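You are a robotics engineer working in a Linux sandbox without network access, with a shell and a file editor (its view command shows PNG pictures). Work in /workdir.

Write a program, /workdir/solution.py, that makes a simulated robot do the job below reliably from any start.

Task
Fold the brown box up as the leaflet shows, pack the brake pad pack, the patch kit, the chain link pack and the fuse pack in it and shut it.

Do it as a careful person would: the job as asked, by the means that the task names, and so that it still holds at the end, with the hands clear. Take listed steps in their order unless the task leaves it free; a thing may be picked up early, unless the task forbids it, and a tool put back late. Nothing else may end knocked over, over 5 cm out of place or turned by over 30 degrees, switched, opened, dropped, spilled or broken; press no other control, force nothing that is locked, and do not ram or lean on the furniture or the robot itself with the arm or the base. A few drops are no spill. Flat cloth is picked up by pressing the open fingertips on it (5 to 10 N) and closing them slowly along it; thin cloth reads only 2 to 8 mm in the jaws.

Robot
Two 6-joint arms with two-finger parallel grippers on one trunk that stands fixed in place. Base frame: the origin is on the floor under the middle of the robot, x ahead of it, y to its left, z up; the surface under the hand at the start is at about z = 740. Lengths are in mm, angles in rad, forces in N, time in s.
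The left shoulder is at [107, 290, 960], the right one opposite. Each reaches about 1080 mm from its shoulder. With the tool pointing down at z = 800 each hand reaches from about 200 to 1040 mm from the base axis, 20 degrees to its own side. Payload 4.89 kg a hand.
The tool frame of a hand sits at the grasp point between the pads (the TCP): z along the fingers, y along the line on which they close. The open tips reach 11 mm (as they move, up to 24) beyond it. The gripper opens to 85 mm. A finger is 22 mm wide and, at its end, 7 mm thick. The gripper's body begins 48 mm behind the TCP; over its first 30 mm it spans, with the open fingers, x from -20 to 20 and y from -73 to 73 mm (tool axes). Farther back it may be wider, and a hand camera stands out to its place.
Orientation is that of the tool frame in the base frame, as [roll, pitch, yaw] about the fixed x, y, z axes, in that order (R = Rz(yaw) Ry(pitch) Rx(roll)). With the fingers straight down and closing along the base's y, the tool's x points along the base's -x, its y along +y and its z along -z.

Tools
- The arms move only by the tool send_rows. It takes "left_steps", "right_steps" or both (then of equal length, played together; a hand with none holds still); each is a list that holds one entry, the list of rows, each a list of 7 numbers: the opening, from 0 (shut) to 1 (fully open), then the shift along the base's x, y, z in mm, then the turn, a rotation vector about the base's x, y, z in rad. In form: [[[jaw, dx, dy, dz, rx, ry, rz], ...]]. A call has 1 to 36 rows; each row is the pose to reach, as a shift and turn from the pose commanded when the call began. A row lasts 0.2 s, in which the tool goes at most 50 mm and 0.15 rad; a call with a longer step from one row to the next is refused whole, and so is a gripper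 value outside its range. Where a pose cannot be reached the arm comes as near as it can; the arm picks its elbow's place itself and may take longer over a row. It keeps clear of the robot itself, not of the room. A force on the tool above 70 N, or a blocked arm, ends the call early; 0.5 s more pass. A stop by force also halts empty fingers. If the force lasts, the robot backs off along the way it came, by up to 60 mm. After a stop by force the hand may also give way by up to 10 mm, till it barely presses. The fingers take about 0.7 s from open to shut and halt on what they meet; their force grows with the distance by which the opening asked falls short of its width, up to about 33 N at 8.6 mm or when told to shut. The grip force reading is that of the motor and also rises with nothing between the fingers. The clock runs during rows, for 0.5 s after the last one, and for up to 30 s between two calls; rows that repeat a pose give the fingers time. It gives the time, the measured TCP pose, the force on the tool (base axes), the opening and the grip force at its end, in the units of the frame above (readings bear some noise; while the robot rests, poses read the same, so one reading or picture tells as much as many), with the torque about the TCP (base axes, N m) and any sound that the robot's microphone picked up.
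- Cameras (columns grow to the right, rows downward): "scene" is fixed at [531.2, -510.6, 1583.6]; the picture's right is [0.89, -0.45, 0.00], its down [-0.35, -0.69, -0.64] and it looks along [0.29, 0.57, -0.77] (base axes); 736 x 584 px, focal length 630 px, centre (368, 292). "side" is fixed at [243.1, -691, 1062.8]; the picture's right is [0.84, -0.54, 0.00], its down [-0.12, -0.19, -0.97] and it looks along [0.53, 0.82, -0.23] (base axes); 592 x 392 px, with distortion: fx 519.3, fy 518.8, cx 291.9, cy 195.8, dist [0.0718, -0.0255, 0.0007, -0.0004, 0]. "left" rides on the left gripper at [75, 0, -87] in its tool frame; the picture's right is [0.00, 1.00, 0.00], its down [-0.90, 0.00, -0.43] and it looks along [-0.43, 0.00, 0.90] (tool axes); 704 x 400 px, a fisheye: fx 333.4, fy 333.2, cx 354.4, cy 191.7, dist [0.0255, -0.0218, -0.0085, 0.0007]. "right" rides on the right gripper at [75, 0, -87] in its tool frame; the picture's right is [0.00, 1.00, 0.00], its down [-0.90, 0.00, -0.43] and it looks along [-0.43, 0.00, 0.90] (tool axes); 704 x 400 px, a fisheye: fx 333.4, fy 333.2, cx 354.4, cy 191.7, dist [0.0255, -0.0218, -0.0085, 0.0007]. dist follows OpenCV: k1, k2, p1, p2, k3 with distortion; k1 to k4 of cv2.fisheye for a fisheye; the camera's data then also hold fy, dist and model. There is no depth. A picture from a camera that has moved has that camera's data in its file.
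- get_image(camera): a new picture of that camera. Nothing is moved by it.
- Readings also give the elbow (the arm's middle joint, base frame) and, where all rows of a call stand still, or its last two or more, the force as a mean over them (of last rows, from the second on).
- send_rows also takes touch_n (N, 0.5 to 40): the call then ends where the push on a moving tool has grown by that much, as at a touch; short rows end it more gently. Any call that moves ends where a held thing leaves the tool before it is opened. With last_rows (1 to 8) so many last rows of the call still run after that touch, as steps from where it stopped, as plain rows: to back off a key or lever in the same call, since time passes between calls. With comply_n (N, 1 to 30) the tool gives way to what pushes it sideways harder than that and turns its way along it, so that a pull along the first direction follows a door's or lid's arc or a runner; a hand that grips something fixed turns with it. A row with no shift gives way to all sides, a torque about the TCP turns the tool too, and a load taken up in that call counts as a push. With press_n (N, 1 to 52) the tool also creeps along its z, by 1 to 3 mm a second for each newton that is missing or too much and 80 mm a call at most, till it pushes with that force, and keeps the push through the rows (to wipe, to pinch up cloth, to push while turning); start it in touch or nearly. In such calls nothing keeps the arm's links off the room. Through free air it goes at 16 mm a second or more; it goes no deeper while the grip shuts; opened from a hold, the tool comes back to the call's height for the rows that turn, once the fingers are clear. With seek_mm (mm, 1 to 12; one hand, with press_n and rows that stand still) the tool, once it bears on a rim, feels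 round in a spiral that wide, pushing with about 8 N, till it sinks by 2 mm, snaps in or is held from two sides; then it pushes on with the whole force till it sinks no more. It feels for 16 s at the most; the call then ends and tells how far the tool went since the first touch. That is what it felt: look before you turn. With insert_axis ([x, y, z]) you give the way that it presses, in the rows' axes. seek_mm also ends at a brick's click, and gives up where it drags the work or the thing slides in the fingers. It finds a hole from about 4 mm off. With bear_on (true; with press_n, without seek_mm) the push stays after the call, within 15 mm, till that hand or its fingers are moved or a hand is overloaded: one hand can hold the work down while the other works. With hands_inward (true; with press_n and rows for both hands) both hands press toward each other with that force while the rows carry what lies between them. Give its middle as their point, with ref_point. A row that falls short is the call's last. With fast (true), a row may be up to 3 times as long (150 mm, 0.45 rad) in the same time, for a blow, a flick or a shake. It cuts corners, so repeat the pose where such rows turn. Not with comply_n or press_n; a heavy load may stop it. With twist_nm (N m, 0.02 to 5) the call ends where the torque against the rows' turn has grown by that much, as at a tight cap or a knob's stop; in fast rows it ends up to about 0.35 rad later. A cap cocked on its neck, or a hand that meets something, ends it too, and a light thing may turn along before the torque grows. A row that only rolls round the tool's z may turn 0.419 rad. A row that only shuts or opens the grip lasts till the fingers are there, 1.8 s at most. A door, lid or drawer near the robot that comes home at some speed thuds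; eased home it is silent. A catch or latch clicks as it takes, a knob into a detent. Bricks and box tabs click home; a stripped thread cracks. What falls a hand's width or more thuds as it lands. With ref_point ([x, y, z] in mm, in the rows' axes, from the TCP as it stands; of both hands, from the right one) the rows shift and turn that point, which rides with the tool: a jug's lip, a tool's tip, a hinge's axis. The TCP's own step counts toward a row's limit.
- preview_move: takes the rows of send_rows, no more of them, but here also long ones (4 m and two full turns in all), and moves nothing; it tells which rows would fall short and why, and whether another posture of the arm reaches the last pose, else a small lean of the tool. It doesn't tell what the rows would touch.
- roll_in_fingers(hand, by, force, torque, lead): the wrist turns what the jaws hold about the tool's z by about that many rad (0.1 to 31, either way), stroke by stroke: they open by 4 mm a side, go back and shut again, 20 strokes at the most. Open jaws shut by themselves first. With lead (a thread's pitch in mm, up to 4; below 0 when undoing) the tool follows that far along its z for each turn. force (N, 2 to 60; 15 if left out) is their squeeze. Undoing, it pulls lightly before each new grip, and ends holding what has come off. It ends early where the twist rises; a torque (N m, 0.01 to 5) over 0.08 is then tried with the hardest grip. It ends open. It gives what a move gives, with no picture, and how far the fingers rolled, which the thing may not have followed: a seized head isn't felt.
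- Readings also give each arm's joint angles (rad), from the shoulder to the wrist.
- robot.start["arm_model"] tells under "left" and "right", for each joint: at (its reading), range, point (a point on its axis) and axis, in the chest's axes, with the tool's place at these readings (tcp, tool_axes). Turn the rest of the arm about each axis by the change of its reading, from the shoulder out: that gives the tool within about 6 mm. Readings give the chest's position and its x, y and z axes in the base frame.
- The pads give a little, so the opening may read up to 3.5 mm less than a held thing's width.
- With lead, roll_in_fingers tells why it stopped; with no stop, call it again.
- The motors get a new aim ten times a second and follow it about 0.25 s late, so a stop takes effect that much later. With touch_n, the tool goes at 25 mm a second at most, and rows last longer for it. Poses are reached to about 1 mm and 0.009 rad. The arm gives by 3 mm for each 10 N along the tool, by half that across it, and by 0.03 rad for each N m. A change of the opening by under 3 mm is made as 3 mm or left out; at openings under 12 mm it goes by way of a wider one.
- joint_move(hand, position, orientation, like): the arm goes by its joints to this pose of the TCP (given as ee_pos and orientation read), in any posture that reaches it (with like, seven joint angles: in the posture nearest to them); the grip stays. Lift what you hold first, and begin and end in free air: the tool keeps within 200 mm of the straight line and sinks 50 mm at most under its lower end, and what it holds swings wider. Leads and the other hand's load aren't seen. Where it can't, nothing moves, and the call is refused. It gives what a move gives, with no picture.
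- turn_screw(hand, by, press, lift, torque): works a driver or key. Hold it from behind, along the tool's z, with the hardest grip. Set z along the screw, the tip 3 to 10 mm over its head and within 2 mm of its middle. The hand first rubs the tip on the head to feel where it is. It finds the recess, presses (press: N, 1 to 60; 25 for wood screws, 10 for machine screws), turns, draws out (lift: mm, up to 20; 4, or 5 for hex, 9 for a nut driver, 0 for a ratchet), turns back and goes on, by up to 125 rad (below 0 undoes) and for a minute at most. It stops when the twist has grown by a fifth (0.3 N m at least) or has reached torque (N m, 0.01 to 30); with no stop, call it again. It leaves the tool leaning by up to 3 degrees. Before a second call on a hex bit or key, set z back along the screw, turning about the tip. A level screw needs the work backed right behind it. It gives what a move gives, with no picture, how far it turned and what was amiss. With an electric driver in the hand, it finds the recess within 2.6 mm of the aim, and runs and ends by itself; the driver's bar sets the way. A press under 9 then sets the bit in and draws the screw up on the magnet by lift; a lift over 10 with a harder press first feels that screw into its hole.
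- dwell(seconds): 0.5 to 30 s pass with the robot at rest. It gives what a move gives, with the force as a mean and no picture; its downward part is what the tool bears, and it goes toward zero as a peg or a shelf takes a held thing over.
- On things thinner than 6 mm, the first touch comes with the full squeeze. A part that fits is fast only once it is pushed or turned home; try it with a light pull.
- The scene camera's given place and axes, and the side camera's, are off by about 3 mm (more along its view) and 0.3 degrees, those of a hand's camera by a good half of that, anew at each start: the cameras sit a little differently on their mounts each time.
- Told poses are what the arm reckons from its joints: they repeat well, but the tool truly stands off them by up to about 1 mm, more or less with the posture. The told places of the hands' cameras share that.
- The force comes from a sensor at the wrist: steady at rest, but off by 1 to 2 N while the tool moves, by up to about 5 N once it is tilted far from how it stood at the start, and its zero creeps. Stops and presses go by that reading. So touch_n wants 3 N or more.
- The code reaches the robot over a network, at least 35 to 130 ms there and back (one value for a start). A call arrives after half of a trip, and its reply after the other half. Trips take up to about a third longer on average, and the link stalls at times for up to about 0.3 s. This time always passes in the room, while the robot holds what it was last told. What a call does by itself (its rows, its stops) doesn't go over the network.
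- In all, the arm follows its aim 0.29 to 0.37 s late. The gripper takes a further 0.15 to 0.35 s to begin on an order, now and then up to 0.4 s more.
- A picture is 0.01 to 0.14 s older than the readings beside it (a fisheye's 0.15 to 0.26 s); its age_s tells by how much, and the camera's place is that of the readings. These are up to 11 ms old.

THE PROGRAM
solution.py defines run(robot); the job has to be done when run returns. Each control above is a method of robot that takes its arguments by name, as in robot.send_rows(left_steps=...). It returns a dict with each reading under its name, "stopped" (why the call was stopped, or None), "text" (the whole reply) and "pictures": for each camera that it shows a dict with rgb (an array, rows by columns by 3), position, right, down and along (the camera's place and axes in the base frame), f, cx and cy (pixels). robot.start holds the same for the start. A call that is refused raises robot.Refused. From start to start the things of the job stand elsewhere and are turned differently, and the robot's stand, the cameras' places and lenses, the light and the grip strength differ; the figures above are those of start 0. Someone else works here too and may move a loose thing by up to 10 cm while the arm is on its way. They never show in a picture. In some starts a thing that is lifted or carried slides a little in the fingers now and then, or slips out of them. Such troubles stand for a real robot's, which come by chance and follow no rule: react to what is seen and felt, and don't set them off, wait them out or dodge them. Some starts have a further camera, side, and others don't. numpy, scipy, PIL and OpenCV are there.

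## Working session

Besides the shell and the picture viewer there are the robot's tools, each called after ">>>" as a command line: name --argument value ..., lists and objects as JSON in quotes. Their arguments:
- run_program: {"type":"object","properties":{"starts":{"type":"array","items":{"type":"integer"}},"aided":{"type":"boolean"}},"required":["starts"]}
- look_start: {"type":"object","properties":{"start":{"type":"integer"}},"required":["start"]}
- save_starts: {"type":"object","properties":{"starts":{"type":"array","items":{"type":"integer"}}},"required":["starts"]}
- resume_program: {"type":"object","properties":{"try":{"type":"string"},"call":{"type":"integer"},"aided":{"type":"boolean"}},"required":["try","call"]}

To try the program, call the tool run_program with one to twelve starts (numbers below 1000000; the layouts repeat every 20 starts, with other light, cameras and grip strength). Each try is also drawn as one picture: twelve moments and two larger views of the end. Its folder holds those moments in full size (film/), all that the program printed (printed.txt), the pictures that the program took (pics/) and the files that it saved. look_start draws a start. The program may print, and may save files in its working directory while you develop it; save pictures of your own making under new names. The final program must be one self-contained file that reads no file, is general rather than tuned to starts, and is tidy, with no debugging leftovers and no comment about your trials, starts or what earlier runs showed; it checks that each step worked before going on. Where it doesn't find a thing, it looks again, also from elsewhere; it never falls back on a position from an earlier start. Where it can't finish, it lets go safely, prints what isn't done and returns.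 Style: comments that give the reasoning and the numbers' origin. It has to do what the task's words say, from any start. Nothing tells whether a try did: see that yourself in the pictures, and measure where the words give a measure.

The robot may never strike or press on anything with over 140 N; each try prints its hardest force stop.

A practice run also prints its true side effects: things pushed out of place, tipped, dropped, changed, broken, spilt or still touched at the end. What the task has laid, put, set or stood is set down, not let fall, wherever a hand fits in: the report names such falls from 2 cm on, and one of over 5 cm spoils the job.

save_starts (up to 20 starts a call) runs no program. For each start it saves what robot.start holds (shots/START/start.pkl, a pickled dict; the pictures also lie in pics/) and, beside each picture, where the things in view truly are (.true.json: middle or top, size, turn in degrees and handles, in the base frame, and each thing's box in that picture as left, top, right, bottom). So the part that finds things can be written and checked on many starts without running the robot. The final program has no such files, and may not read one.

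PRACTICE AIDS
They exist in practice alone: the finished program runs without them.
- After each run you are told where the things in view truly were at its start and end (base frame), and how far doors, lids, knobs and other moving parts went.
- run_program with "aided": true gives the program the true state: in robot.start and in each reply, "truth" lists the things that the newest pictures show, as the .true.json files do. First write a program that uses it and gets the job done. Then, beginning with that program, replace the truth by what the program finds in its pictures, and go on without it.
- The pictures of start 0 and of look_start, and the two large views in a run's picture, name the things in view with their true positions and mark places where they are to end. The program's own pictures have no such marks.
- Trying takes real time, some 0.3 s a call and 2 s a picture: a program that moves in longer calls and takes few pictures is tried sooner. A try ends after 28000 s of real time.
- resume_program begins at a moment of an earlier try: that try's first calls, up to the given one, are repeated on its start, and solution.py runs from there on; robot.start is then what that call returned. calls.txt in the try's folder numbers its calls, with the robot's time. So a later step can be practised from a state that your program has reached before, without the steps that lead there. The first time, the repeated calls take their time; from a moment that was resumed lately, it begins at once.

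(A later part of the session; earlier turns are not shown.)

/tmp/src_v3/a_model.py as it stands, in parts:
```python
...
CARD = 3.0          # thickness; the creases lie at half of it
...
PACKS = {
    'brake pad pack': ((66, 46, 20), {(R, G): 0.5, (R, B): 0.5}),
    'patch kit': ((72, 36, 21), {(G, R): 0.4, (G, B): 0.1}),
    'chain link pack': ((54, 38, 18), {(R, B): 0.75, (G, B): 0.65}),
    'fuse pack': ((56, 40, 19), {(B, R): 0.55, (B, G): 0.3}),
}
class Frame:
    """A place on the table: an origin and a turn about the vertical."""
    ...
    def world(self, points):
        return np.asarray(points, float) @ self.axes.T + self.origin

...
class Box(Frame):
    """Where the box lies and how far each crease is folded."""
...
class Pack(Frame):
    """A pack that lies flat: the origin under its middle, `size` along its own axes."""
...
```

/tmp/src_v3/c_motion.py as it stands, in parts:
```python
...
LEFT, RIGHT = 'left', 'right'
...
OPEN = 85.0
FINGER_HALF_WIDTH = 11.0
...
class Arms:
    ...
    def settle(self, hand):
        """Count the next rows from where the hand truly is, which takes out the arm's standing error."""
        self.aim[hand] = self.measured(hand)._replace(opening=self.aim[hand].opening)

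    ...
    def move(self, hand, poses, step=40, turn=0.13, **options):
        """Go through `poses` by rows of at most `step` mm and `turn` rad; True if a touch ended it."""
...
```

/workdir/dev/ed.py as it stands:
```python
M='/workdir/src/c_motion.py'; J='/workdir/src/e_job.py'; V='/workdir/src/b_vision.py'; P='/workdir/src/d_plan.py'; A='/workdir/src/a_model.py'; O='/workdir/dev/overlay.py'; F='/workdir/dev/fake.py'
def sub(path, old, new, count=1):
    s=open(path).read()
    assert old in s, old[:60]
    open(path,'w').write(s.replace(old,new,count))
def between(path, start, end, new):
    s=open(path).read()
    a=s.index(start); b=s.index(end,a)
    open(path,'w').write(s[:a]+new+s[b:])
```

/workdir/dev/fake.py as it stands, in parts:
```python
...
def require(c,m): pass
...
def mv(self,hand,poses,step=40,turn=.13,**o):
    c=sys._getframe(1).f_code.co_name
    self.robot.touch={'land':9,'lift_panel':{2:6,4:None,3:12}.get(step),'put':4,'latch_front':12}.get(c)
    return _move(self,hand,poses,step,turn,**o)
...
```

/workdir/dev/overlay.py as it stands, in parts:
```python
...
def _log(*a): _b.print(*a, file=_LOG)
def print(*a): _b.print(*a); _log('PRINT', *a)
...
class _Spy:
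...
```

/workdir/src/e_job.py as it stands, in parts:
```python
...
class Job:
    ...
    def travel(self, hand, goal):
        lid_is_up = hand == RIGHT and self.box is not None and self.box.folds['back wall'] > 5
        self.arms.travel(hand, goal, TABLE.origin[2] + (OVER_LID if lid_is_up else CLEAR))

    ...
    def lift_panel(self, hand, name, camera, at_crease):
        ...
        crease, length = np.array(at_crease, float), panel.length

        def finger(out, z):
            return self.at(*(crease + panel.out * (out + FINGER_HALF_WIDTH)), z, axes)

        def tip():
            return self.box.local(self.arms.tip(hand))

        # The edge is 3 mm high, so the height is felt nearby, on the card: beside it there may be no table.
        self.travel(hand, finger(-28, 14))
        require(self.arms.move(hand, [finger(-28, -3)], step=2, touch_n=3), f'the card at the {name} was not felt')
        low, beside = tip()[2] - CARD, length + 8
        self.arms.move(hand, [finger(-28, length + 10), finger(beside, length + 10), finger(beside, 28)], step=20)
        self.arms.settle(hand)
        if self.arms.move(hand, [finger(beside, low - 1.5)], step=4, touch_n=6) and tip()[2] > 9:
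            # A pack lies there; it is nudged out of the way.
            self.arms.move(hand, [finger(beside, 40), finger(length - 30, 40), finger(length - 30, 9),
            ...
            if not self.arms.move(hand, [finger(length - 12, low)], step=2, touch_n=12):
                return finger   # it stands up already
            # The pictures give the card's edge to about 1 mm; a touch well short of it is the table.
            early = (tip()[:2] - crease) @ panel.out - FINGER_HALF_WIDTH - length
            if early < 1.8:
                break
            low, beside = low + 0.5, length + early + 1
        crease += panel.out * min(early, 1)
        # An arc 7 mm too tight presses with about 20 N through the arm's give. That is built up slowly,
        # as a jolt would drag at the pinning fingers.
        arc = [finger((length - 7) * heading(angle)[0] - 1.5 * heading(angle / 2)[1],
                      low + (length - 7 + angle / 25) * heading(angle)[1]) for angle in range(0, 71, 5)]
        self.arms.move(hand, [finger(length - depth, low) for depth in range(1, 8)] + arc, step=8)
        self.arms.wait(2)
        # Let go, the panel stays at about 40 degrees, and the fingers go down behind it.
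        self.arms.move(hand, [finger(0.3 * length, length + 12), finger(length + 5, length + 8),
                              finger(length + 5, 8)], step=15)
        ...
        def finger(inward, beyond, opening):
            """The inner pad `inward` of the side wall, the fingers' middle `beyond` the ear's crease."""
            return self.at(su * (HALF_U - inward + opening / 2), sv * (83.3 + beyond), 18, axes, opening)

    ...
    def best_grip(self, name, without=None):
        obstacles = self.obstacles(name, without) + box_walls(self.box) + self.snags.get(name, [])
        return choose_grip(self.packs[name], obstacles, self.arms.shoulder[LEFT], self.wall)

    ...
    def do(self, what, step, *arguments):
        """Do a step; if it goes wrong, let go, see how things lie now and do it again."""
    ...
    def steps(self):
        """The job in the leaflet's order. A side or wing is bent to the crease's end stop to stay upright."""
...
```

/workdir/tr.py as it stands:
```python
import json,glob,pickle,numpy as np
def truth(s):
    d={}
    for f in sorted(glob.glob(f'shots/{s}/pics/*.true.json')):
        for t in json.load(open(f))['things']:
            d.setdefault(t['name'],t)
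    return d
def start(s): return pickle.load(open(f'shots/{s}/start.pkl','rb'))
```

>>> resume_program --try "051_start6039" --call 166 --aided true

```text
start 6039: the program crashed; ended at 483 s after 22 calls; force stops 1, the hardest at 70 N; side effects: spares box lid is still touched; picture: runs/053_start6039/film.png
truly, at the start (base frame, mm): brown box middle [484.0, 29.0, 741.0], turned -144.0 degrees; brake pad pack middle [406.0, 308.0, 750.0], turned -26.0 degrees; brown box inside top [485.0, 27.0, 743.0], turned -144.0 degrees; patch kit middle [569.0, 318.0, 750.0], turned 33.0 degrees; chain link pack middle [576.0, 397.0, 749.0], turned -172.0 degrees; fuse pack middle [716.0, 310.0, 749.0], turned -85.0 degrees; brown box left front ear middle [516.0, 191.0, 741.0], turned to -0.0 degrees (shut 90.0, open 0.0); brown box back wall middle [549.0, -61.0, 741.0], turned to -0.0 degrees (shut 90.0, open 0.0); brown box lid middle [612.0, -147.0, 741.0], turned to 0.0 degrees (shut 90.0, open 0.0); brown box left back ear middle [647.0, 10.0, 741.0], turned to 0.0 degrees (shut 90.0, open 0.0); brown box right back ear middle [451.0, -132.0, 741.0], turned to 0.0 degrees (shut 90.0, open 0.0); brown box inner wall middle [386.0, 164.0, 741.0], turned to -0.0 degrees (shut 90.0, open 0.0); brown box left lid wing middle [703.0, -85.0, 741.0], turned to 0.0 degrees (shut 90.0, open 0.0); brown box left side middle [582.0, 100.0, 741.0], turned to 0.0 degrees (shut 90.0, open 0.0); brown box right lid wing middle [524.0, -215.0, 741.0], turned to 0.0 degrees (shut 90.0, open 0.0); brown box wall top middle [402.0, 141.0, 741.0], turned to -0.0 degrees (shut 90.0, open 0.0)
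truly, at the end (base frame, mm): brown box middle [480.0, -40.0, 742.0], turned -168.0 degrees; brake pad pack middle [406.0, 308.0, 750.0], turned -26.0 degrees; brown box inside top [480.0, -42.0, 743.0], turned -168.0 degrees; patch kit middle [569.0, 318.0, 750.0], turned 33.0 degrees; chain link pack middle [576.0, 397.0, 749.0], turned -172.0 degrees; fuse pack middle [716.0, 310.0, 749.0], turned -85.0 degrees; brown box lid middle [524.0, -253.0, 741.0], turned to 0.0 degrees (shut 90.0, open 0.0); brown box right lid wing middle [416.0, -279.0, 742.0], turned to 0.7 degrees (shut 90.0, open 0.0); brown box left lid wing middle [633.0, -234.0, 742.0], turned to 0.4 degrees (shut 90.0, open 0.0); brown box lid flap middle [545.0, -352.0, 742.0], turned to 0.3 degrees (shut 90.0, open 0.0); brown box back wall middle [502.0, -149.0, 742.0], turned to -0.1 degrees (shut 90.0, open 0.0); brown box right back ear middle [429.0, -136.0, 766.0], turned to 89.5 degrees (shut 90.0, open 0.0); brown box left side middle [574.0, -21.0, 766.0], turned to 90.5 degrees (shut 90.0, open 0.0); brown box right side middle [385.0, -60.0, 766.0], turned to 90.4 degrees (shut 90.0, open 0.0); brown box inner wall middle [464.0, 38.0, 766.0], turned to 85.8 degrees (shut 90.0, open 0.0); brown box wall top middle [463.0, 41.0, 790.0], turned to 93.3 degrees (shut 90.0, open 0.0)
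truly, parts that move: brown box left front ear turns from 90 (shut) to 0 (open) degrees: -0 at the start, -0 to -0 on the way, -0 at the end; brown box back wall turns from 90 (shut) to 0 (open) degrees: -0 at the start, -0.1 to -0 on the way, -0.1 at the end; brown box lid turns from 90 (shut) to 0 (open) degrees: 0 at the start, 0 to 0.1 on the way, 0 at the end; brown box left back ear turns from 90 (shut) to 0 (open) degrees: 0 at the start, 0 to 0 on the way, 0 at the end; brown box right back ear turns from 90 (shut) to 0 (open) degrees: 0 at the start, 0 to 89.6 on the way, 89.5 at the end; brown box inner wall turns from 90 (shut) to 0 (open) degrees: -0 at the start, -0 to 85.8 on the way, 85.8 at the end; brown box left lid wing turns from 90 (shut) to 0 (open) degrees: 0 at the start, 0 to 0.4 on the way, 0.4 at the end; brown box left side turns from 90 (shut) to 0 (open) degrees: 0 at the start, 0 to 90.6 on the way, 90.5 at the end
after call 767.48 376.58 [0.7 0.8 0.2]
down 738 4 6 True 739.58 372.41 [0.6 0.1 1.5]
stopped in row 8 (right hand): the force on the tool changed by as much as was asked; the commanded pose now lies on the row's line, as far along as the tool got
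   +0.4 739.98 372.51 [0.2 0.4 0.6]
   +0.8 740.28 372.81 [0.  0.4 0.9]
down 738 4 6 True 739.58 372.91 [1.3 0.1 2.2]
   +0.4 739.88 372.11 [0.1 0.1 0.9]
   +0.8 739.88 372.21 [0.2 0.  0.7]
down 738.7 4 6 True 739.38 372.87 [-0.4  0.2  2.2]
   +0.4 739.98 372.61 [ 0.4 -0.6  1.5]
   +0.8 740.48 372.91 [ 0.2 -0.3  1.5]
down 739.3 4 6 True 739.38 373.21 [0.2 0.2 3. ]
   +0.4 739.98 372.56 [-0.5  0.4  1.3]
   +0.8 740.08 372.56 [-0.5  0.5  1.3]
down 737 2 3 True 739.18 373.17 [ 0.8 -1.1  2.2]
   +0.4 740.18 372.22 [0.5 0.2 0.4]
   +0.8 740.28 372.32 [0.1 0.5 0.6]
Traceback (most recent call last):
  File "solution.py", line 1530, in run
    t = A.move(RIGHT, [to(-4, z)], step=step, touch_n=n); say('down %s %s %s %s' % (z, step, n, t))
  File "solution.py", line 591, in move
    require('touch_n' in options and 'as was asked' in stopped, f'the {hand} hand was stopped: {stopped}')
    ~~~~~~~^^^^^^^^^^^^^^^^^^^^^^^^^^^^^^^^^^^^^^^^^^^^^^^^^^^^^^^^^^^^^^^^^^^^^^^^^^^^^^^^^^^^^^^^^^^^^^^
  File "solution.py", line 28, in require
    raise Trouble(complaint)
<run_path>.Trouble: the right hand was stopped: stopped in row 16 (right hand): the force on the tool passed its limit at 70 N (the readings are from after the stop); the commanded pose is now the measured one
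```

```bash
cd /workdir && cat > /tmp/e3.py <<'EOF'
from ed import *
between(J, """        # The edge is 3 mm high, so the height is felt nearby""", """        # An arc 7 mm too tight""", """        # The edge is 3 mm high, so the height is felt nearby, on the card. The fingertips then keep just clear
        # of the bare table, which is far harder than the card and on which they would jam.
        self.travel(hand, finger(-28, 14))
        require(self.arms.move(hand, [finger(-28, -3)], step=2, touch_n=3), f'the card at the {name} was not felt')
        low, beside = tip()[2] - CARD + 0.4, length + 8
        self.arms.move(hand, [finger(-28, length + 10), finger(beside, length + 10), finger(beside, 28)], step=20)
        self.arms.settle(hand)
        touched = self.arms.move(hand, [finger(beside, low)], step=4, touch_n=6)
        if touched and tip()[2] > 9:
            # A pack lies there; it is nudged out of the way.
            self.arms.move(hand, [finger(beside, 40), finger(length - 30, 40), finger(length - 30, 9),
                                  finger(beside + 8, 9), finger(beside, 9)], step=6)
            touched = self.arms.move(hand, [finger(beside, low)], step=4, touch_n=6)
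        require(tip()[2] < low + 2, f'something lies beside the {name}')
        if touched:
            low = tip()[2] + 0.5
        for _ in range(3):
            # A stop takes effect 0.3 s late, which at this pace is only 1.5 mm.
            if not self.arms.move(hand, [finger(beside, low), finger(length - 12, low)], step=1, touch_n=12):
                return finger   # it stands up already
            # The pictures give the card's edge to about 1 mm; a touch well short of it is the table.
            early = (tip()[:2] - crease) @ panel.out - FINGER_HALF_WIDTH - length
            if early < 1.8:
                break
            low, beside = low + 0.5, length + early + 1
        crease += panel.out * min(early, 1)
""")
sub(F, "'lift_panel':{2:6,4:None,3:12}", "'lift_panel':{2:6,4:None,1:12}")
EOF
PYTHONPATH=dev python3 /tmp/e3.py && python3 dev/fake.py 2>&1 | cut -c1-110
./mk
```

```text
find the blank               wall  16:11 15:14 
fold the near side           links 10:49 [[45, -4, 18], [-71, -10, 42]]
fold the far side            grip  10:18 7:18 11:18 16:18 0:18 5:18 [[71, 10, 42], [-49, -30, 18]]
latch the inner wall         links 17:33 13:33 19:36 18:40 8:42 15:44 [[-53, 82, 44], [66, 76, 69]]
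latch the inner wall         grip  7:15 16:15 11:15 10:15 0:15 5:15 [[-53, 82, 45], [58, 52, 137]]
fold the near wing           links 14:50 1:50 8:50 11:50 17:50 4:50 [[40, -225, 18], [-72, -230, 39]]
fold the near wing           grip  12:15 6:15 2:15 16:15 1:15 9:15 [[40, -225, 18], [-75, -230, 27]]
fold the far wing            grip  19:15 14:15 4:15 18:15 17:15 15:15 [[-22, -180, 18], [75, -228, 27]]
fold the flap                grip  19:14 17:14 18:14 14:14 15:14 8:14 [[0, -166, 18], [0, -282, 27]]
shut the lid                 wall  3:14 [[0, 141, 88], [0, -58, 73]]
```

>>> run_program --starts '[6022,6038,6039]' --aided true

```text
start 6022: the program ran to its end; ended at 1016 s after 405 calls; force stops 0; side effects: none; picture: runs/054_start6022/film.png
truly, at the start (base frame, mm): brown box middle [582.0, 84.0, 741.0], turned 168.0 degrees; brake pad pack middle [767.0, 265.0, 750.0], turned 125.0 degrees; brown box inside top [581.0, 82.0, 743.0], turned 168.0 degrees; patch kit middle [575.0, 341.0, 750.0], turned -77.0 degrees; chain link pack middle [735.0, 397.0, 749.0], turned 168.0 degrees; fuse pack middle [831.0, 356.0, 749.0], turned -44.0 degrees; brown box back wall middle [558.0, -25.0, 741.0], turned to -0.0 degrees (shut 90.0, open 0.0); brown box lid middle [536.0, -129.0, 741.0], turned to 0.0 degrees (shut 90.0, open 0.0); brown box left back ear middle [677.0, -50.0, 741.0], turned to 0.0 degrees (shut 90.0, open 0.0); brown box right back ear middle [440.0, 1.0, 741.0], turned to 0.0 degrees (shut 90.0, open 0.0); brown box left lid wing middle [644.0, -155.0, 741.0], turned to 0.0 degrees (shut 90.0, open 0.0); brown box right lid wing middle [427.0, -108.0, 741.0], turned to 0.0 degrees (shut 90.0, open 0.0); brown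 box left side middle [700.0, 58.0, 741.0], turned to 0.0 degrees (shut 90.0, open 0.0); brown box right side middle [463.0, 109.0, 741.0], turned to 0.0 degrees (shut 90.0, open 0.0); brown box right front ear middle [487.0, 219.0, 741.0], turned to -0.0 degrees (shut 90.0, open 0.0); brown box lid flap middle [514.0, -228.0, 741.0], turned to 0.0 degrees (shut 90.0, open 0.0)
truly, at the end (base frame, mm): brown box middle [550.0, 99.0, 741.0], turned 178.0 degrees; brake pad pack middle [513.0, 70.0, 753.0], turned 179.0 degrees; brown box inside top [550.0, 97.0, 743.0], turned 178.0 degrees; patch kit middle [590.0, 135.0, 753.0], turned -1.0 degrees; chain link pack middle [514.0, 137.0, 752.0], turned 179.0 degrees; fuse pack middle [590.0, 69.0, 752.0], turned -1.0 degrees; brown box wall top middle [553.0, 182.0, 790.0], turned to 92.5 degrees (shut 90.0, open 0.0); brown box right front ear middle [485.0, 184.0, 766.0], turned to 89.6 degrees (shut 90.0, open 0.0); brown box front wall middle [553.0, 185.0, 766.0], turned to 89.4 degrees (shut 90.0, open 0.0); brown box inner wall middle [553.0, 178.0, 766.0], turned to 86.7 degrees (shut 90.0, open 0.0); brown box lid flap middle [552.0, 174.0, 767.0], turned to 86.1 degrees (shut 90.0, open 0.0); brown box lid middle [550.0, 92.0, 789.0], turned to 93.6 degrees (shut 90.0, open 0.0); brown box left front ear middle [620.0, 180.0, 766.0], turned to 89.6 degrees (shut 90.0, open 0.0); brown box right lid wing middle [459.0, 97.0, 770.0], turned to 92.2 degrees (shut 90.0, open 0.0); brown box right side middle [454.0, 101.0, 766.0], turned to 89.5 degrees (shut 90.0, open 0.0); brown box back wall middle [548.0, 11.0, 766.0], turned to 87.5 degrees (shut 90.0, open 0.0)
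truly, parts that move: brown box back wall turns from 90 (shut) to 0 (open) degrees: -0 at the start, -1.8 to 90.5 on the way, 87.5 at the end; brown box lid turns from 90 (shut) to 0 (open) degrees: 0 at the start, -0.4 to 93.6 on the way, 93.6 at the end; brown box left back ear turns from 90 (shut) to 0 (open) degrees: 0 at the start, -37.1 to 151.8 on the way, 89.4 at the end; brown box right back ear turns from 90 (shut) to 0 (open) degrees: 0 at the start, -50.1 to 152 on the way, 89.4 at the end; brown box left lid wing turns from 90 (shut) to 0 (open) degrees: 0 at the start, 0 to 160.1 on the way, 94.1 at the end; brown box right lid wing turns from 90 (shut) to 0 (open) degrees: 0 at the start, 0 to 157 on the way, 92.2 at the end; brown box left side turns from 90 (shut) to 0 (open) degrees: 0 at the start, 0 to 149 on the way, 89.5 at the end; brown box right side turns from 90 (shut) to 0 (open) degrees: 0 at the start, 0 to 152.3 on the way, 89.5 at the end
fold the near wing: the near wing stands at 0 degrees
The box is folded, packed and shut.

start 6038: the program ran to its end; ended at 854 s after 324 calls; force stops 0; side effects: none; picture: runs/054_start6038/film.png
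truly, at the start (base frame, mm): brown box middle [593.0, 42.0, 741.0], turned -173.0 degrees; brake pad pack middle [515.0, 318.0, 750.0], turned -161.0 degrees; brown box inside top [593.0, 41.0, 743.0], turned -173.0 degrees; patch kit middle [741.0, 426.0, 750.0], turned 168.0 degrees; chain link pack middle [602.0, 293.0, 749.0], turned 171.0 degrees; fuse pack middle [562.0, 399.0, 749.0], turned -14.0 degrees; brown box back wall middle [607.0, -68.0, 741.0], turned to -0.0 degrees (shut 90.0, open 0.0); brown box right back ear middle [487.0, -83.0, 741.0], turned to 0.0 degrees (shut 90.0, open 0.0); brown box right side middle [473.0, 27.0, 741.0], turned to 0.0 degrees (shut 90.0, open 0.0); brown box lid middle [620.0, -173.0, 741.0], turned to 0.0 degrees (shut 90.0, open 0.0); brown box right lid wing middle [511.0, -190.0, 741.0], turned to 0.0 degrees (shut 90.0, open 0.0); brown box left back ear middle [727.0, -52.0, 741.0], turned to 0.0 degrees (shut 90.0, open 0.0); brown box left side middle [713.0, 58.0, 741.0], turned to 0.0 degrees (shut 90.0, open 0.0); brown box front wall middle [579.0, 153.0, 741.0], turned to -0.0 degrees (shut 90.0, open 0.0); brown box left lid wing middle [731.0, -162.0, 741.0], turned to 0.0 degrees (shut 90.0, open 0.0); brown box right front ear middle [459.0, 139.0, 741.0], turned to -0.0 degrees (shut 90.0, open 0.0)
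truly, at the end (base frame, mm): brown box middle [578.0, 45.0, 741.0], turned -175.0 degrees; brake pad pack middle [542.0, 12.0, 753.0], turned -174.0 degrees; brown box inside top [578.0, 44.0, 743.0], turned -175.0 degrees; patch kit middle [612.0, 86.0, 753.0], turned 5.0 degrees; chain link pack middle [535.0, 79.0, 752.0], turned -175.0 degrees; fuse pack middle [618.0, 19.0, 752.0], turned 5.0 degrees; brown box wall top middle [571.0, 129.0, 791.0], turned to 86.7 degrees (shut 90.0, open 0.0); brown box right front ear middle [504.0, 123.0, 766.0], turned to 89.6 degrees (shut 90.0, open 0.0); brown box front wall middle [571.0, 132.0, 766.0], turned to 89.4 degrees (shut 90.0, open 0.0); brown box inner wall middle [571.0, 125.0, 767.0], turned to 92.5 degrees (shut 90.0, open 0.0); brown box lid flap middle [572.0, 120.0, 767.0], turned to 85.9 degrees (shut 90.0, open 0.0); brown box lid middle [579.0, 38.0, 789.0], turned to 93.8 degrees (shut 90.0, open 0.0); brown box left front ear middle [638.0, 134.0, 766.0], turned to 89.6 degrees (shut 90.0, open 0.0); brown box right lid wing middle [487.0, 33.0, 770.0], turned to 91.4 degrees (shut 90.0, open 0.0); brown box right side middle [482.0, 37.0, 766.0], turned to 90.3 degrees (shut 90.0, open 0.0); brown box back wall middle [585.0, -42.0, 766.0], turned to 87.5 degrees (shut 90.0, open 0.0)
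truly, parts that move: brown box back wall turns from 90 (shut) to 0 (open) degrees: -0 at the start, -0.2 to 90.5 on the way, 87.5 at the end; brown box right back ear turns from 90 (shut) to 0 (open) degrees: 0 at the start, -48.5 to 152.3 on the way, 89.5 at the end; brown box right side turns from 90 (shut) to 0 (open) degrees: 0 at the start, 0 to 151.8 on the way, 90.3 at the end; brown box lid turns from 90 (shut) to 0 (open) degrees: 0 at the start, -0.4 to 93.8 on the way, 93.8 at the end; brown box right lid wing turns from 90 (shut) to 0 (open) degrees: 0 at the start, 0 to 156.1 on the way, 91.4 at the end; brown box left back ear turns from 90 (shut) to 0 (open) degrees: 0 at the start, -45.1 to 152 on the way, 89.4 at the end; brown box left side turns from 90 (shut) to 0 (open) degrees: 0 at the start, 0 to 151 on the way, 90.3 at the end; brown box front wall turns from 90 (shut) to 0 (open) degrees: -0 at the start, -0.2 to 90.6 on the way, 89.4 at the end
The box is folded, packed and shut.

start 6039: the program ran to its end; ended at 837 s after 323 calls; force stops 0; side effects: none; picture: runs/054_start6039/film.png
truly, at the start (base frame, mm): brown box middle [484.0, 29.0, 741.0], turned -144.0 degrees; brake pad pack middle [406.0, 308.0, 750.0], turned -26.0 degrees; brown box inside top [485.0, 27.0, 743.0], turned -144.0 degrees; patch kit middle [569.0, 318.0, 750.0], turned 33.0 degrees; chain link pack middle [576.0, 397.0, 749.0], turned -172.0 degrees; fuse pack middle [716.0, 310.0, 749.0], turned -85.0 degrees; brown box left front ear middle [516.0, 191.0, 741.0], turned to -0.0 degrees (shut 90.0, open 0.0); brown box back wall middle [549.0, -61.0, 741.0], turned to -0.0 degrees (shut 90.0, open 0.0); brown box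 lid middle [612.0, -147.0, 741.0], turned to 0.0 degrees (shut 90.0, open 0.0); brown box left back ear middle [647.0, 10.0, 741.0], turned to 0.0 degrees (shut 90.0, open 0.0); brown box right back ear middle [451.0, -132.0, 741.0], turned to 0.0 degrees (shut 90.0, open 0.0); brown box inner wall middle [386.0, 164.0, 741.0], turned to -0.0 degrees (shut 90.0, open 0.0); brown box left lid wing middle [703.0, -85.0, 741.0], turned to 0.0 degrees (shut 90.0, open 0.0); brown box left side middle [582.0, 100.0, 741.0], turned to 0.0 degrees (shut 90.0, open 0.0); brown box right lid wing middle [524.0, -215.0, 741.0], turned to 0.0 degrees (shut 90.0, open 0.0); brown box wall top middle [402.0, 141.0, 741.0], turned to -0.0 degrees (shut 90.0, open 0.0)
truly, at the end (base frame, mm): brown box middle [481.0, -39.0, 741.0], turned -168.0 degrees; brake pad pack middle [449.0, -76.0, 753.0], turned 12.0 degrees; brown box inside top [481.0, -40.0, 743.0], turned -168.0 degrees; patch kit middle [509.0, 6.0, 753.0], turned 12.0 degrees; chain link pack middle [435.0, -10.0, 752.0], turned -168.0 degrees; fuse pack middle [523.0, -62.0, 752.0], turned 11.0 degrees; brown box wall top middle [464.0, 43.0, 790.0], turned to 92.6 degrees (shut 90.0, open 0.0); brown box right front ear middle [398.0, 30.0, 766.0], turned to 89.6 degrees (shut 90.0, open 0.0); brown box front wall middle [463.0, 46.0, 766.0], turned to 89.4 degrees (shut 90.0, open 0.0); brown box lid flap middle [466.0, 35.0, 768.0], turned to 86.4 degrees (shut 90.0, open 0.0); brown box inner wall middle [465.0, 39.0, 766.0], turned to 86.6 degrees (shut 90.0, open 0.0); brown box lid middle [482.0, -46.0, 789.0], turned to 93.3 degrees (shut 90.0, open 0.0); brown box left front ear middle [530.0, 56.0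, 766.0], turned to 89.6 degrees (shut 90.0, open 0.0); brown box right lid wing middle [392.0, -61.0, 770.0], turned to 90.7 degrees (shut 90.0, open 0.0); brown box right side middle [386.0, -58.0, 766.0], turned to 90.5 degrees (shut 90.0, open 0.0); brown box back wall middle [498.0, -125.0, 766.0], turned to 87.5 degrees (shut 90.0, open 0.0)
truly, parts that move: brown box left front ear turns from 90 (shut) to 0 (open) degrees: -0 at the start, -51 to 152 on the way, 89.6 at the end; brown box back wall turns from 90 (shut) to 0 (open) degrees: -0 at the start, -0.3 to 90.5 on the way, 87.5 at the end; brown box lid turns from 90 (shut) to 0 (open) degrees: 0 at the start, -0.3 to 93.3 on the way, 93.3 at the end; brown box left back ear turns from 90 (shut) to 0 (open) degrees: 0 at the start, -51 to 151.9 on the way, 89.5 at the end; brown box right back ear turns from 90 (shut) to 0 (open) degrees: 0 at the start, -53.3 to 151.7 on the way, 89.5 at the end; brown box inner wall turns from 90 (shut) to 0 (open) degrees: -0 at the start, -0 to 138.9 on the way, 86.6 at the end; brown box left lid wing turns from 90 (shut) to 0 (open) degrees: 0 at the start, 0 to 157.6 on the way, 92 at the end; brown box left side turns from 90 (shut) to 0 (open) degrees: 0 at the start, 0 to 152.6 on the way, 90.5 at the end
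The box is folded, packed and shut.
```

```bash
cd /workdir && ./mk final && python3 /tmp/early.py 054 | sed 's/  */ /g' | tr '\n' '|'; echo; ./lg 54_6022 | sed -n '/== fold the near wing/,/== fold the far wing/p' | grep -v go_home | head -16;  ./lg 54_6022 | sed -n '/== pack the brake/,/== pack the patch/p' | grep -E "PACK|grasp|put" | cut -c1-150
```

```text
near side| 054_start6022 7.6/-0.3 T-1.9/-0.2 ANG 72 F9| 054_start6038 8.1/0.4 T-1.0/-0.1 ANG 71 F11| 054_start6039 7.8/0.5 T-0.1/0.9 ANG 71 F18|far side| 054_start6022 8.4/0.2 T0.9/0.4 ANG 74 F5| 054_start6038 8.2/0.1 T-0.6/1.3 ANG 70 F13| 054_start6039 8.1/0.7 T1.1/1.7 ANG 70 F13|inner wall| 054_start6022 7.4/0.1 T-0.6/0.3 ANG 65 F15| 054_start6038 8.0/1.0 T0.1/1.1 ANG 64 F14| 054_start6039 7.2/0.1 T0.5/0.4 ANG 65 F15|near wing| 054_start6022 7.5/0.7 T-1.7/0.1 ANG 2 F1| 054_start6038 8.0/0.8 T-1.2/0.7 ANG 69 F14| 054_start6039 7.4/0.5 T1.2/0.3 ANG 70 F5|far wing| 054_start6022 8.4/0.1 T0.7/1.1 ANG 72 F11| 054_start6038 7.6/0.5 T0.7/1.7 ANG 70 F13| 054_start6039 7.7/0.7 T0.1/0.8 ANG 74 F7|flap| 054_start6022 8.3/0.3 T0.0/0.5 ANG 72 F17| 054_start6038 8.2/0.7 T0.9/0.2 ANG 72 F14| 054_start6039 7.8/-0.1 T1.3/-0.2 ANG 76 F4|
== fold the near wing (call 214, t 547)
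 216 555.0 l land:975 tip[40 -230.4 70.8] F[0 2 -1] w85.2 
 217 558.7 l land:976 tip[39.5 -230 7.7] F[1 2 -1] w85.2 TOUCH
 218 560.6 l pin:990 tip[39.7 -230.2 6.5] F[-10 6 42] w85.6 
 219 SEE pic[34] pin:993 ok=True n137 sh0.78 sp0.43 err [-1.4 -1.2 -0.9] -0.1 0.1s 
 220 564.4 r lift_panel:1055 tip[-75 -229.6 13.9] F[-0 1 1] w0.0 pinF[-9 6 42]
 221 566.5 r lift_panel:1056 tip[-74.8 -229.7 4] F[-1 1 1] w0.0 TOUCH pinF[-8 6 42]
 222 569.0 r lift_panel:1058 tip[-152.2 -230 27.8] F[-1 1 1] w0.0 pinF[-8 6 42]
 223 571.1 r lift_panel:1060 tip[-151.5 -230.5 1.7] F[0 0 1] w0.0 pinF[-8 6 42]
 224 575.1 r lift_panel:1071 tip[-142.3 -230.3 1.1] F[-4 0 1] w0.0 TOUCH pinF[-7 5 42]
 225 580.2 r lift_panel:1083 tip[-111.8 -230.3 36] F[-1 1 0] w0.0 Wn=2 BOX 546 95 y-1.4 t0 pinF[-2 4 40]
 226 582.8 wait FL[-2 4 40] FR[-1 0 0] 
 227 585.1 r lift_panel:1086 tip[-147.4 -230.1 8.2] F[-0 1 0] w0.0 pinF[-2 3 40]
 228 589.4 r fold_panel:1100 tip[-70.1 -230 14.8] F[-1 0 0] w0.0 
 229 596.0 wait FL[-2 3 40] FR[-1 1 0] 
 230 598.1 r fold_panel:1104 tip[-131.4 -230.1 32.5] F[-0 0 -0] w0.0 
 318 PACK pic[47] locate_pack:1252 brake pad pack ok=True [66 46 20] err [-0.9 0.9] 0.1 true [215 174 11]
 320 PACK pic[48] pick:1291 brake pad pack ok=True [66 46 20] err [-1 2.1] 0.0 true [215 174 11]
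 320 PACK pic[48] pick:1295 brake pad pack ok=True [66 46 20] err [-1 2.1] 0.0 true [215 174 11]
 322 844.7 l grasp:1274 tip[213.1 176.7 67.4] F[-0 1 -2] w58.4 
 323 847.8 l grasp:1276 tip[213.8 176.6 9.3] F[-1 1 -1] w58.4 
 324 850.4 l grasp:1282 tip[213.7 176.5 7] F[-1 1 -1] w46.0 
 326 SEE pic[49] put:1343 ok=True n110 sh0.80 sp1.04 err [-1.3 0.7 -0.9] 0.4 0.1s 
 328 858.9 l put:1348 tip[-37 -29.8 10.2] F[0 1 -0] w46.0 BOX 550 97 y-1.7 t0 TOUCH
 329 861.0 l put:1352 tip[-38.2 -29.5 11.3] F[-0 2 -2] w50.8 
 330 862.3 l put:1354 tip[-37.6 -29.5 109.8] F[-1 1 -2] w50.8 
 332 PACK pic[50] locate_pack:1252 brake pad pack ok=True [66 46 20] err [-0.8 1.6] 0.1 true [-35 -30 14]
```

```bash
cd /workdir && cat > /tmp/probe2.py <<'EOF'

def run(robot):
    global _J
    spy = _Spy(robot, 278, 0)
    robot.start.setdefault('arm_model', {LEFT: {'point': [[60, 420, 0]]}, RIGHT: {'point': [[60, -420, 0]]}})
    job = Job(spy)
    folds = dict(Box((0, 0, 0), 0).folds)
    folds.update({'near side': 88, 'far side': 88, 'near back ear': 90, 'far back ear': 90, 'near front ear': 90, 'far front ear': 90,
                  'front wall': 90, 'wall top': 80, 'inner wall': 100, 'near wing': 90, 'far wing': 90, 'flap': 52, 'back wall': 40})
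    job.box = job.place = Box((549, 97, 739.3), -2, folds); job.wall = 650
    job.packs = {k: Pack((x, y, 739.3), a, PACKS[k][0]) for k, (x, y, a) in zip(PACKS, ((767, 265, 125), (575, 341, -77), (735, 397, 168), (831, 356, -44)))}
    job.arms.aim = {h: p._replace(opening=OPEN) for h, p in job.arms.aim.items()}
    _way = Job.in_the_way
    def way(self, name):
        r = _way(self, name); _log('   WAY', name, '->', r, round(self.best_grip(name).cost)); return r
    Job.in_the_way = way
    for step in job.steps():
        if step[0].startswith(('pack', 'check', 'shut')): job.do(*step)
    print('finished')
EOF
./mk --extra /tmp/probe2.py; python3 -c "
import sys; sys.path[:0]=['.','dev']
from tr import start
S=start(2); print(S['arm_model']['left']['point'][0],S['arm_model']['right']['point'][0])"
```

```text
[60.0, 420.0, 0.0] [60.0, -420.0, 0.0]
```

>>> resume_program --try "050_start6022" --call 278 --aided true

```text
start 6022: the program ran to its end; ended at 966 s after 115 calls; force stops 0; side effects: none; picture: runs/055_start6022/film.png
truly, at the start (base frame, mm): brown box middle [582.0, 84.0, 741.0], turned 168.0 degrees; brake pad pack middle [767.0, 265.0, 750.0], turned 125.0 degrees; brown box inside top [581.0, 82.0, 743.0], turned 168.0 degrees; patch kit middle [575.0, 341.0, 750.0], turned -77.0 degrees; chain link pack middle [735.0, 397.0, 749.0], turned 168.0 degrees; fuse pack middle [831.0, 356.0, 749.0], turned -44.0 degrees; brown box back wall middle [558.0, -25.0, 741.0], turned to -0.0 degrees (shut 90.0, open 0.0); brown box lid middle [536.0, -129.0, 741.0], turned to 0.0 degrees (shut 90.0, open 0.0); brown box left back ear middle [677.0, -50.0, 741.0], turned to 0.0 degrees (shut 90.0, open 0.0); brown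 box right back ear middle [440.0, 1.0, 741.0], turned to 0.0 degrees (shut 90.0, open 0.0); brown box left lid wing middle [644.0, -155.0, 741.0], turned to 0.0 degrees (shut 90.0, open 0.0); brown box right lid wing middle [427.0, -108.0, 741.0], turned to 0.0 degrees (shut 90.0, open 0.0); brown box left side middle [700.0, 58.0, 741.0], turned to 0.0 degrees (shut 90.0, open 0.0); brown box right side middle [463.0, 109.0, 741.0], turned to 0.0 degrees (shut 90.0, open 0.0); brown box right front ear middle [487.0, 219.0, 741.0], turned to -0.0 degrees (shut 90.0, open 0.0); brown box lid flap middle [514.0, -228.0, 741.0], turned to 0.0 degrees (shut 90.0, open 0.0)
truly, at the end (base frame, mm): brown box middle [550.0, 100.0, 741.0], turned 178.0 degrees; brake pad pack middle [514.0, 71.0, 753.0], turned 178.0 degrees; brown box inside top [550.0, 98.0, 743.0], turned 178.0 degrees; patch kit middle [592.0, 136.0, 753.0], turned -2.0 degrees; chain link pack middle [517.0, 139.0, 752.0], turned 178.0 degrees; fuse pack middle [587.0, 70.0, 752.0], turned -3.0 degrees; brown box wall top middle [553.0, 183.0, 790.0], turned to 92.0 degrees (shut 90.0, open 0.0); brown box right front ear middle [486.0, 186.0, 766.0], turned to 89.6 degrees (shut 90.0, open 0.0); brown box front wall middle [553.0, 186.0, 766.0], turned to 89.4 degrees (shut 90.0, open 0.0); brown box inner wall middle [553.0, 179.0, 766.0], turned to 87.2 degrees (shut 90.0, open 0.0); brown box lid flap middle [553.0, 175.0, 767.0], turned to 86.0 degrees (shut 90.0, open 0.0); brown box lid middle [549.0, 93.0, 789.0], turned to 93.7 degrees (shut 90.0, open 0.0); brown box left front ear middle [620.0, 180.0, 766.0], turned to 89.6 degrees (shut 90.0, open 0.0); brown box right lid wing middle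 [458.0, 99.0, 770.0], turned to 92.5 degrees (shut 90.0, open 0.0); brown box right side middle [453.0, 104.0, 766.0], turned to 89.8 degrees (shut 90.0, open 0.0); brown box back wall middle [546.0, 12.0, 766.0], turned to 87.5 degrees (shut 90.0, open 0.0)
truly, parts that move: brown box back wall turns from 90 (shut) to 0 (open) degrees: -0 at the start, -1.8 to 90.5 on the way, 87.5 at the end; brown box lid turns from 90 (shut) to 0 (open) degrees: 0 at the start, -0.4 to 93.7 on the way, 93.7 at the end; brown box left back ear turns from 90 (shut) to 0 (open) degrees: 0 at the start, -47.3 to 151.9 on the way, 89.4 at the end; brown box right back ear turns from 90 (shut) to 0 (open) degrees: 0 at the start, -46.8 to 152.8 on the way, 89.4 at the end; brown box left lid wing turns from 90 (shut) to 0 (open) degrees: 0 at the start, 0 to 159.8 on the way, 93.9 at the end; brown box right lid wing turns from 90 (shut) to 0 (open) degrees: 0 at the start, 0 to 157.4 on the way, 92.5 at the end; brown box left side turns from 90 (shut) to 0 (open) degrees: 0 at the start, 0 to 151.6 on the way, 89.9 at the end; brown box right side turns from 90 (shut) to 0 (open) degrees: 0 at the start, 0 to 151.3 on the way, 89.8 at the end
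finished
```

```bash
cd /workdir && ./mk final; ./lg 55_6022 | grep -E "==|WAY|PACK|grasp|put|PRINT" | grep -v "SEE" | cut -c1-140 | awk '/== pack the patch/{p=1} !p || /WAY|==|PRINT|TOUCH/' | head -60
```

```text
== pack the brake pad pack (call 278, t 734)
 280 PACK pic[1] locate_pack:1252 brake pad pack ok=True [66 46 20] err [-1.5 -0.8] -0.2 true [218 239 11]
 WAY brake pad pack -> chain link pack 139
 284 PACK pic[3] pick:1291 chain link pack ok=True [54 38 18] err [-2 0.7] -0.4 true [175 306 10]
 284 PACK pic[3] pick:1295 chain link pack ok=True [54 38 18] err [-2 0.7] -0.4 true [175 306 10]
 286 742.4 l grasp:1274 tip[173.9 305.8 67.1] F[0 1 -1] w50.4 
 287 745.5 l grasp:1276 tip[174 306.1 9.1] F[0 1 -0] w50.4 
 288 748.0 l grasp:1282 tip[173.9 306.1 7.4] F[0 1 0] w38.0 
 290 755.3 l put:1348 tip[-20.2 154.8 7.4] F[0 1 1] w38.0 TOUCH
 291 757.4 l put:1352 tip[-20.2 154.8 8] F[-0 1 -0] w42.8 
 292 758.8 l put:1354 tip[-19.9 154.5 109.9] F[-1 1 -1] w42.8 
 294 PACK pic[4] locate_pack:1252 brake pad pack ok=True [66 46 20] err [-1.5 -0.2] -0.1 true [218 239 11]
 WAY brake pad pack -> None 41
 296 PACK pic[5] pick:1291 brake pad pack ok=True [66 46 20] err [-1.3 -0.9] -0.3 true [218 239 11]
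 296 PACK pic[5] pick:1295 brake pad pack ok=True [66 46 20] err [-1.3 -0.9] -0.3 true [218 239 11]
 298 768.5 l grasp:1274 tip[216.2 238.1 68.9] F[-0 2 -1] w78.0 
 299 771.6 l grasp:1276 tip[216.8 237.7 10.8] F[-0 1 -1] w78.0 
 300 774.2 l grasp:1282 tip[216.8 237.7 7.2] F[-0 1 -1] w66.0 
 302 780.2 l put:1348 tip[60.5 155.5 7.2] F[-0 1 0] w66.0 TOUCH
 303 782.4 l put:1352 tip[60.5 155.5 8.7] F[-0 1 -1] w70.8 
 304 783.7 l put:1354 tip[60.2 155.4 110.1] F[-1 1 -1] w70.8 
 306 PACK pic[6] locate_pack:1252 brake pad pack ok=True [66 46 20] err [-1.9 0.2] -0.0 true [62 155 11]
 306 PACK pic[6] locate_pack:1258 fuse pack ok=True [56 40 19] err [-4.4 -1.9] 0.2 true [273 269 10]
 WAY brake pad pack -> None 12
 308 PACK pic[7] pick:1291 brake pad pack ok=True [66 46 20] err [-1.4 3.1] 0.0 true [62 155 11]
 308 PACK pic[7] pick:1295 brake pad pack ok=True [66 46 20] err [-1.4 3.1] 0.0 true [62 155 11]
 310 792.7 l grasp:1274 tip[60.5 158.1 67.3] F[-1 1 -1] w58.0 
 311 795.8 l grasp:1276 tip[60.7 158.2 9.2] F[0 2 -1] w58.0 
 312 798.4 l grasp:1282 tip[60.8 158.2 6.9] F[-0 2 -1] w46.0 
 316 807.8 l put:1348 tip[-37.6 -30 10.1] F[-0 1 0] w46.0 TOUCH
 317 809.9 l put:1352 tip[-37.6 -29.9 10.9] F[-0 1 -1] w50.8 
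 318 811.2 l put:1354 tip[-38.1 -30.4 109.8] F[-1 1 -1] w50.8 
 320 PACK pic[9] locate_pack:1252 brake pad pack ok=True [66 46 20] err [-1.3 -0.2] 0.7 true [-35 -30 14]
 320 PACK pic[9] locate_pack:1258 patch kit ok=True [72 36 21] err [-1.8 -4.5] 0.4 true [17 245 11]
== pack the patch kit (call 320, t 813)
 WAY patch kit -> None 10
 332 837.2 l put:1348 tip[38.2 37.6 10.9] F[0 1 0] w36.0 TOUCH
== pack the chain link pack (call 336, t 843)
 WAY chain link pack -> None 11
 348 867.4 l put:1348 tip[-38 37.7 10.1] F[-0 1 1] w38.0 TOUCH
== pack the fuse pack (call 352, t 873)
 WAY fuse pack -> None 8
 364 896.9 l put:1348 tip[38.4 -30.5 9.8] F[-0 1 0] w40.0 TOUCH
== check the contents (call 368, t 902)
== shut the lid (call 370, t 904)
PRINT finished
```

View /workdir/runs/055_start6022/film.png

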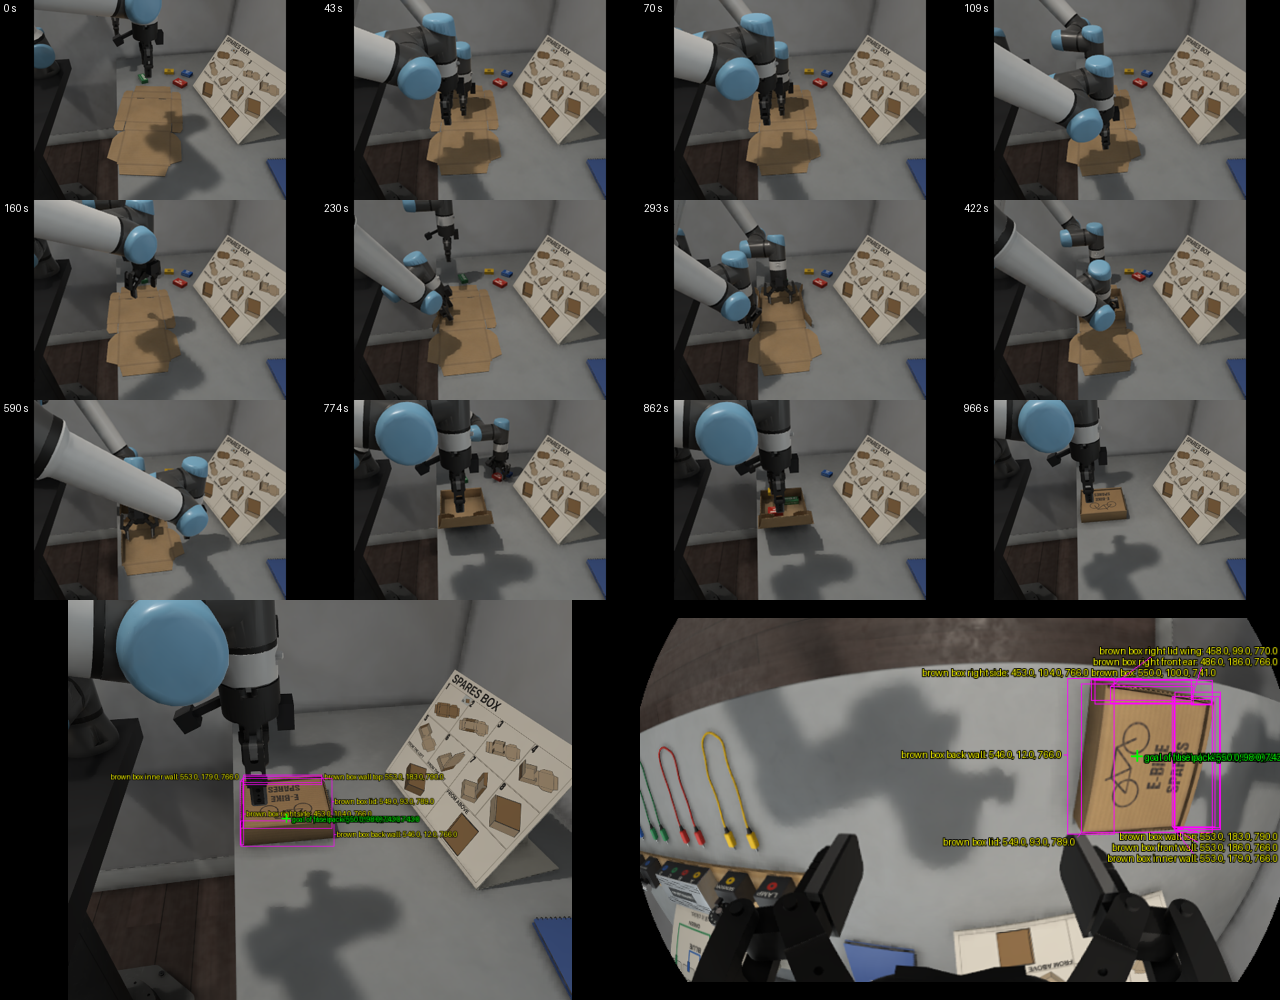

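```bash
cd /workdir && cat tr.py; python3 - <<'EOF'
import sys; sys.path[:0]=['.','dev']
from tr import truth
for n in range(20):
    T=truth(n)
    l=T.get('box leaflet'); 
    print(n, {k:l[k] for k in l if k not in('name','box')} if l else None, [k for k in T if not k.startswith('brown') and 'pack' not in k and 'kit' not in k and 'leaflet' not in k])
EOF
```

```text
import json,glob,pickle,numpy as np
def truth(s):
    d={}
    for f in sorted(glob.glob(f'shots/{s}/pics/*.true.json')):
        for t in json.load(open(f))['things']:
            d.setdefault(t['name'],t)
    return d
def start(s): return pickle.load(open(f'shots/{s}/start.pkl','rb'))
0 None []
1 None []
2 None []
3 None []
4 None []
5 None []
6 None []
7 {'centre': [787.0, -12.0, 873.0], 'size': [420.0, 193.0, 265.0], 'yaw': -105.0, 'tilt': 0, 'foot_top_z': [740.0, 1005.0]} []
8 None []
9 None []
10 None []
11 None []
12 {'centre': [979.0, 20.0, 873.0], 'size': [420.0, 193.0, 265.0], 'yaw': -99.0, 'tilt': 0, 'foot_top_z': [740.0, 1005.0]} []
13 None []
14 None []
15 None []
16 None []
17 None []
18 None []
19 None []
```

```bash
cd /workdir && cat > /tmp/leaf.py <<'EOF'
import sys,pickle; sys.path[:0]=['.','dev']
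from edges import *
from tr import start,truth
from scipy.optimize import minimize
out={}
for n in range(20):
    P=start(n)['pictures']['scene']; im=P['rgb'].astype(float); g=im.min(2)
    pos,r,d,a=(np.array(P[k],float) for k in('position','right','down','along'))
    def proj(X):
        X=X-pos; return np.c_[P['cx']+P['f']*(X@r)/(X@a),P['cy']+P['f']*(X@d)/(X@a)]
    def quad(x):
        F=Frame((x[0],x[1],740),x[2]); return proj(F.world(np.array([(-210,-96.5,0),(210,-96.5,0),(210,37.5,265),(-210,37.5,265)])))
    G=cv2.GaussianBlur(g,(0,0),1.0)
    def score(x,w):
        q=quad(x); c=q.mean(0); s=0
        for i in range(4):
            p=q[i]+(q[(i+1)%4]-q[i])*np.linspace(.03,.97,30)[:,None]; t=q[(i+1)%4]-q[i]; nn=np.array([-t[1],t[0]])/np.linalg.norm(t)
            if nn@(c-q[i])<0: nn=-nn
            f=lambda z:cv2.remap(G.astype(np.float32),z[None,:,0].astype(np.float32),z[None,:,1].astype(np.float32),cv2.INTER_LINEAR,borderMode=cv2.BORDER_REPLICATE)[0]
            s+=np.clip(f(p+nn*w)-f(p-nn*w),-25,25).mean()
        return s
    c=[(score((x,y,t),5),x,y,t) for x in range(740,1120,12) for y in range(-110,140,14) for t in range(-120,-59,5)]
    b=max((minimize(lambda x:-score(x,2.5),k[1:],method='Nelder-Mead',options=dict(initial_simplex=np.array(k[1:])+np.r_[np.zeros((1,3)),np.diag([6,6,2])])) for k in sorted(c)[-4:]),key=lambda r:-r.fun)
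    F=Frame((b.x[0],b.x[1],740),b.x[2]); out[n]=b.x
    print(n,b.x.round(),round(-b.fun),'left foot',F.world((-210,-96.5,0))[:2].round(),'left top',F.world((-210,37.5,0))[:2].round(),flush=True)
pickle.dump(out,open('/tmp/leaf.pkl','wb'))
EOF
time python3 /tmp/leaf.py
```

```text
0 [1044.   49.  -75.] 73 left foot [897. 227.] left top [1027.  261.]
1 [898. -60. -85.] 58 left foot [783. 140.] left top [916. 152.]
2 [963.  38. -84.] 82 left foot [843. 236.] left top [976. 251.]
3 [1079.  125.  -89.] 79 left foot [981. 334.] left top [1115.  336.]
4 [789. 102. -79.] 23 left foot [655. 290.] left top [787. 315.]
5 [779.  95. -91.] 45 left foot [687. 307.] left top [821. 304.]
6 [973.  69. -88.] 67 left foot [869. 275.] left top [1003.  280.]
7 [ 793.  -20. -105.] 49 left foot [756. 208.] left top [885. 173.]
8 [1117.   94.  -79.] 75 left foot [983. 283.] left top [1115.  307.]
9 [996.  65. -99.] 63 left foot [931. 287.] left top [1064.  267.]
10 [ 870.   54. -104.] 71 left foot [828. 281.] left top [958. 248.]
11 [1089.  117.  -88.] 50 left foot [986. 324.] left top [1119.  328.]
12 [997.  20. -98.] 60 left foot [931. 241.] left top [1064.  222.]
13 [1077.  -53. -107.] 61 left foot [1048.  177.] left top [1176.  137.]
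14 [1032.  109.  -95.] 67 left foot [954. 327.] left top [1087.  315.]
15 [987. -28. -99.] 71 left foot [926. 194.] left top [1058.  173.]
16 [846.  95. -96.] 40 left foot [773. 314.] left top [906. 300.]
17 [1031.   73.  -89.] 78 left foot [931. 282.] left top [1065.  284.]
18 [1005.  117. -108.] 52 left foot [978. 346.] left top [1106.  304.]
19 [870. -18. -91.] 72 left foot [776. 193.] left top [910. 191.]
real	1m56.474s
user	1m55.990s
sys	0m0.172s
```

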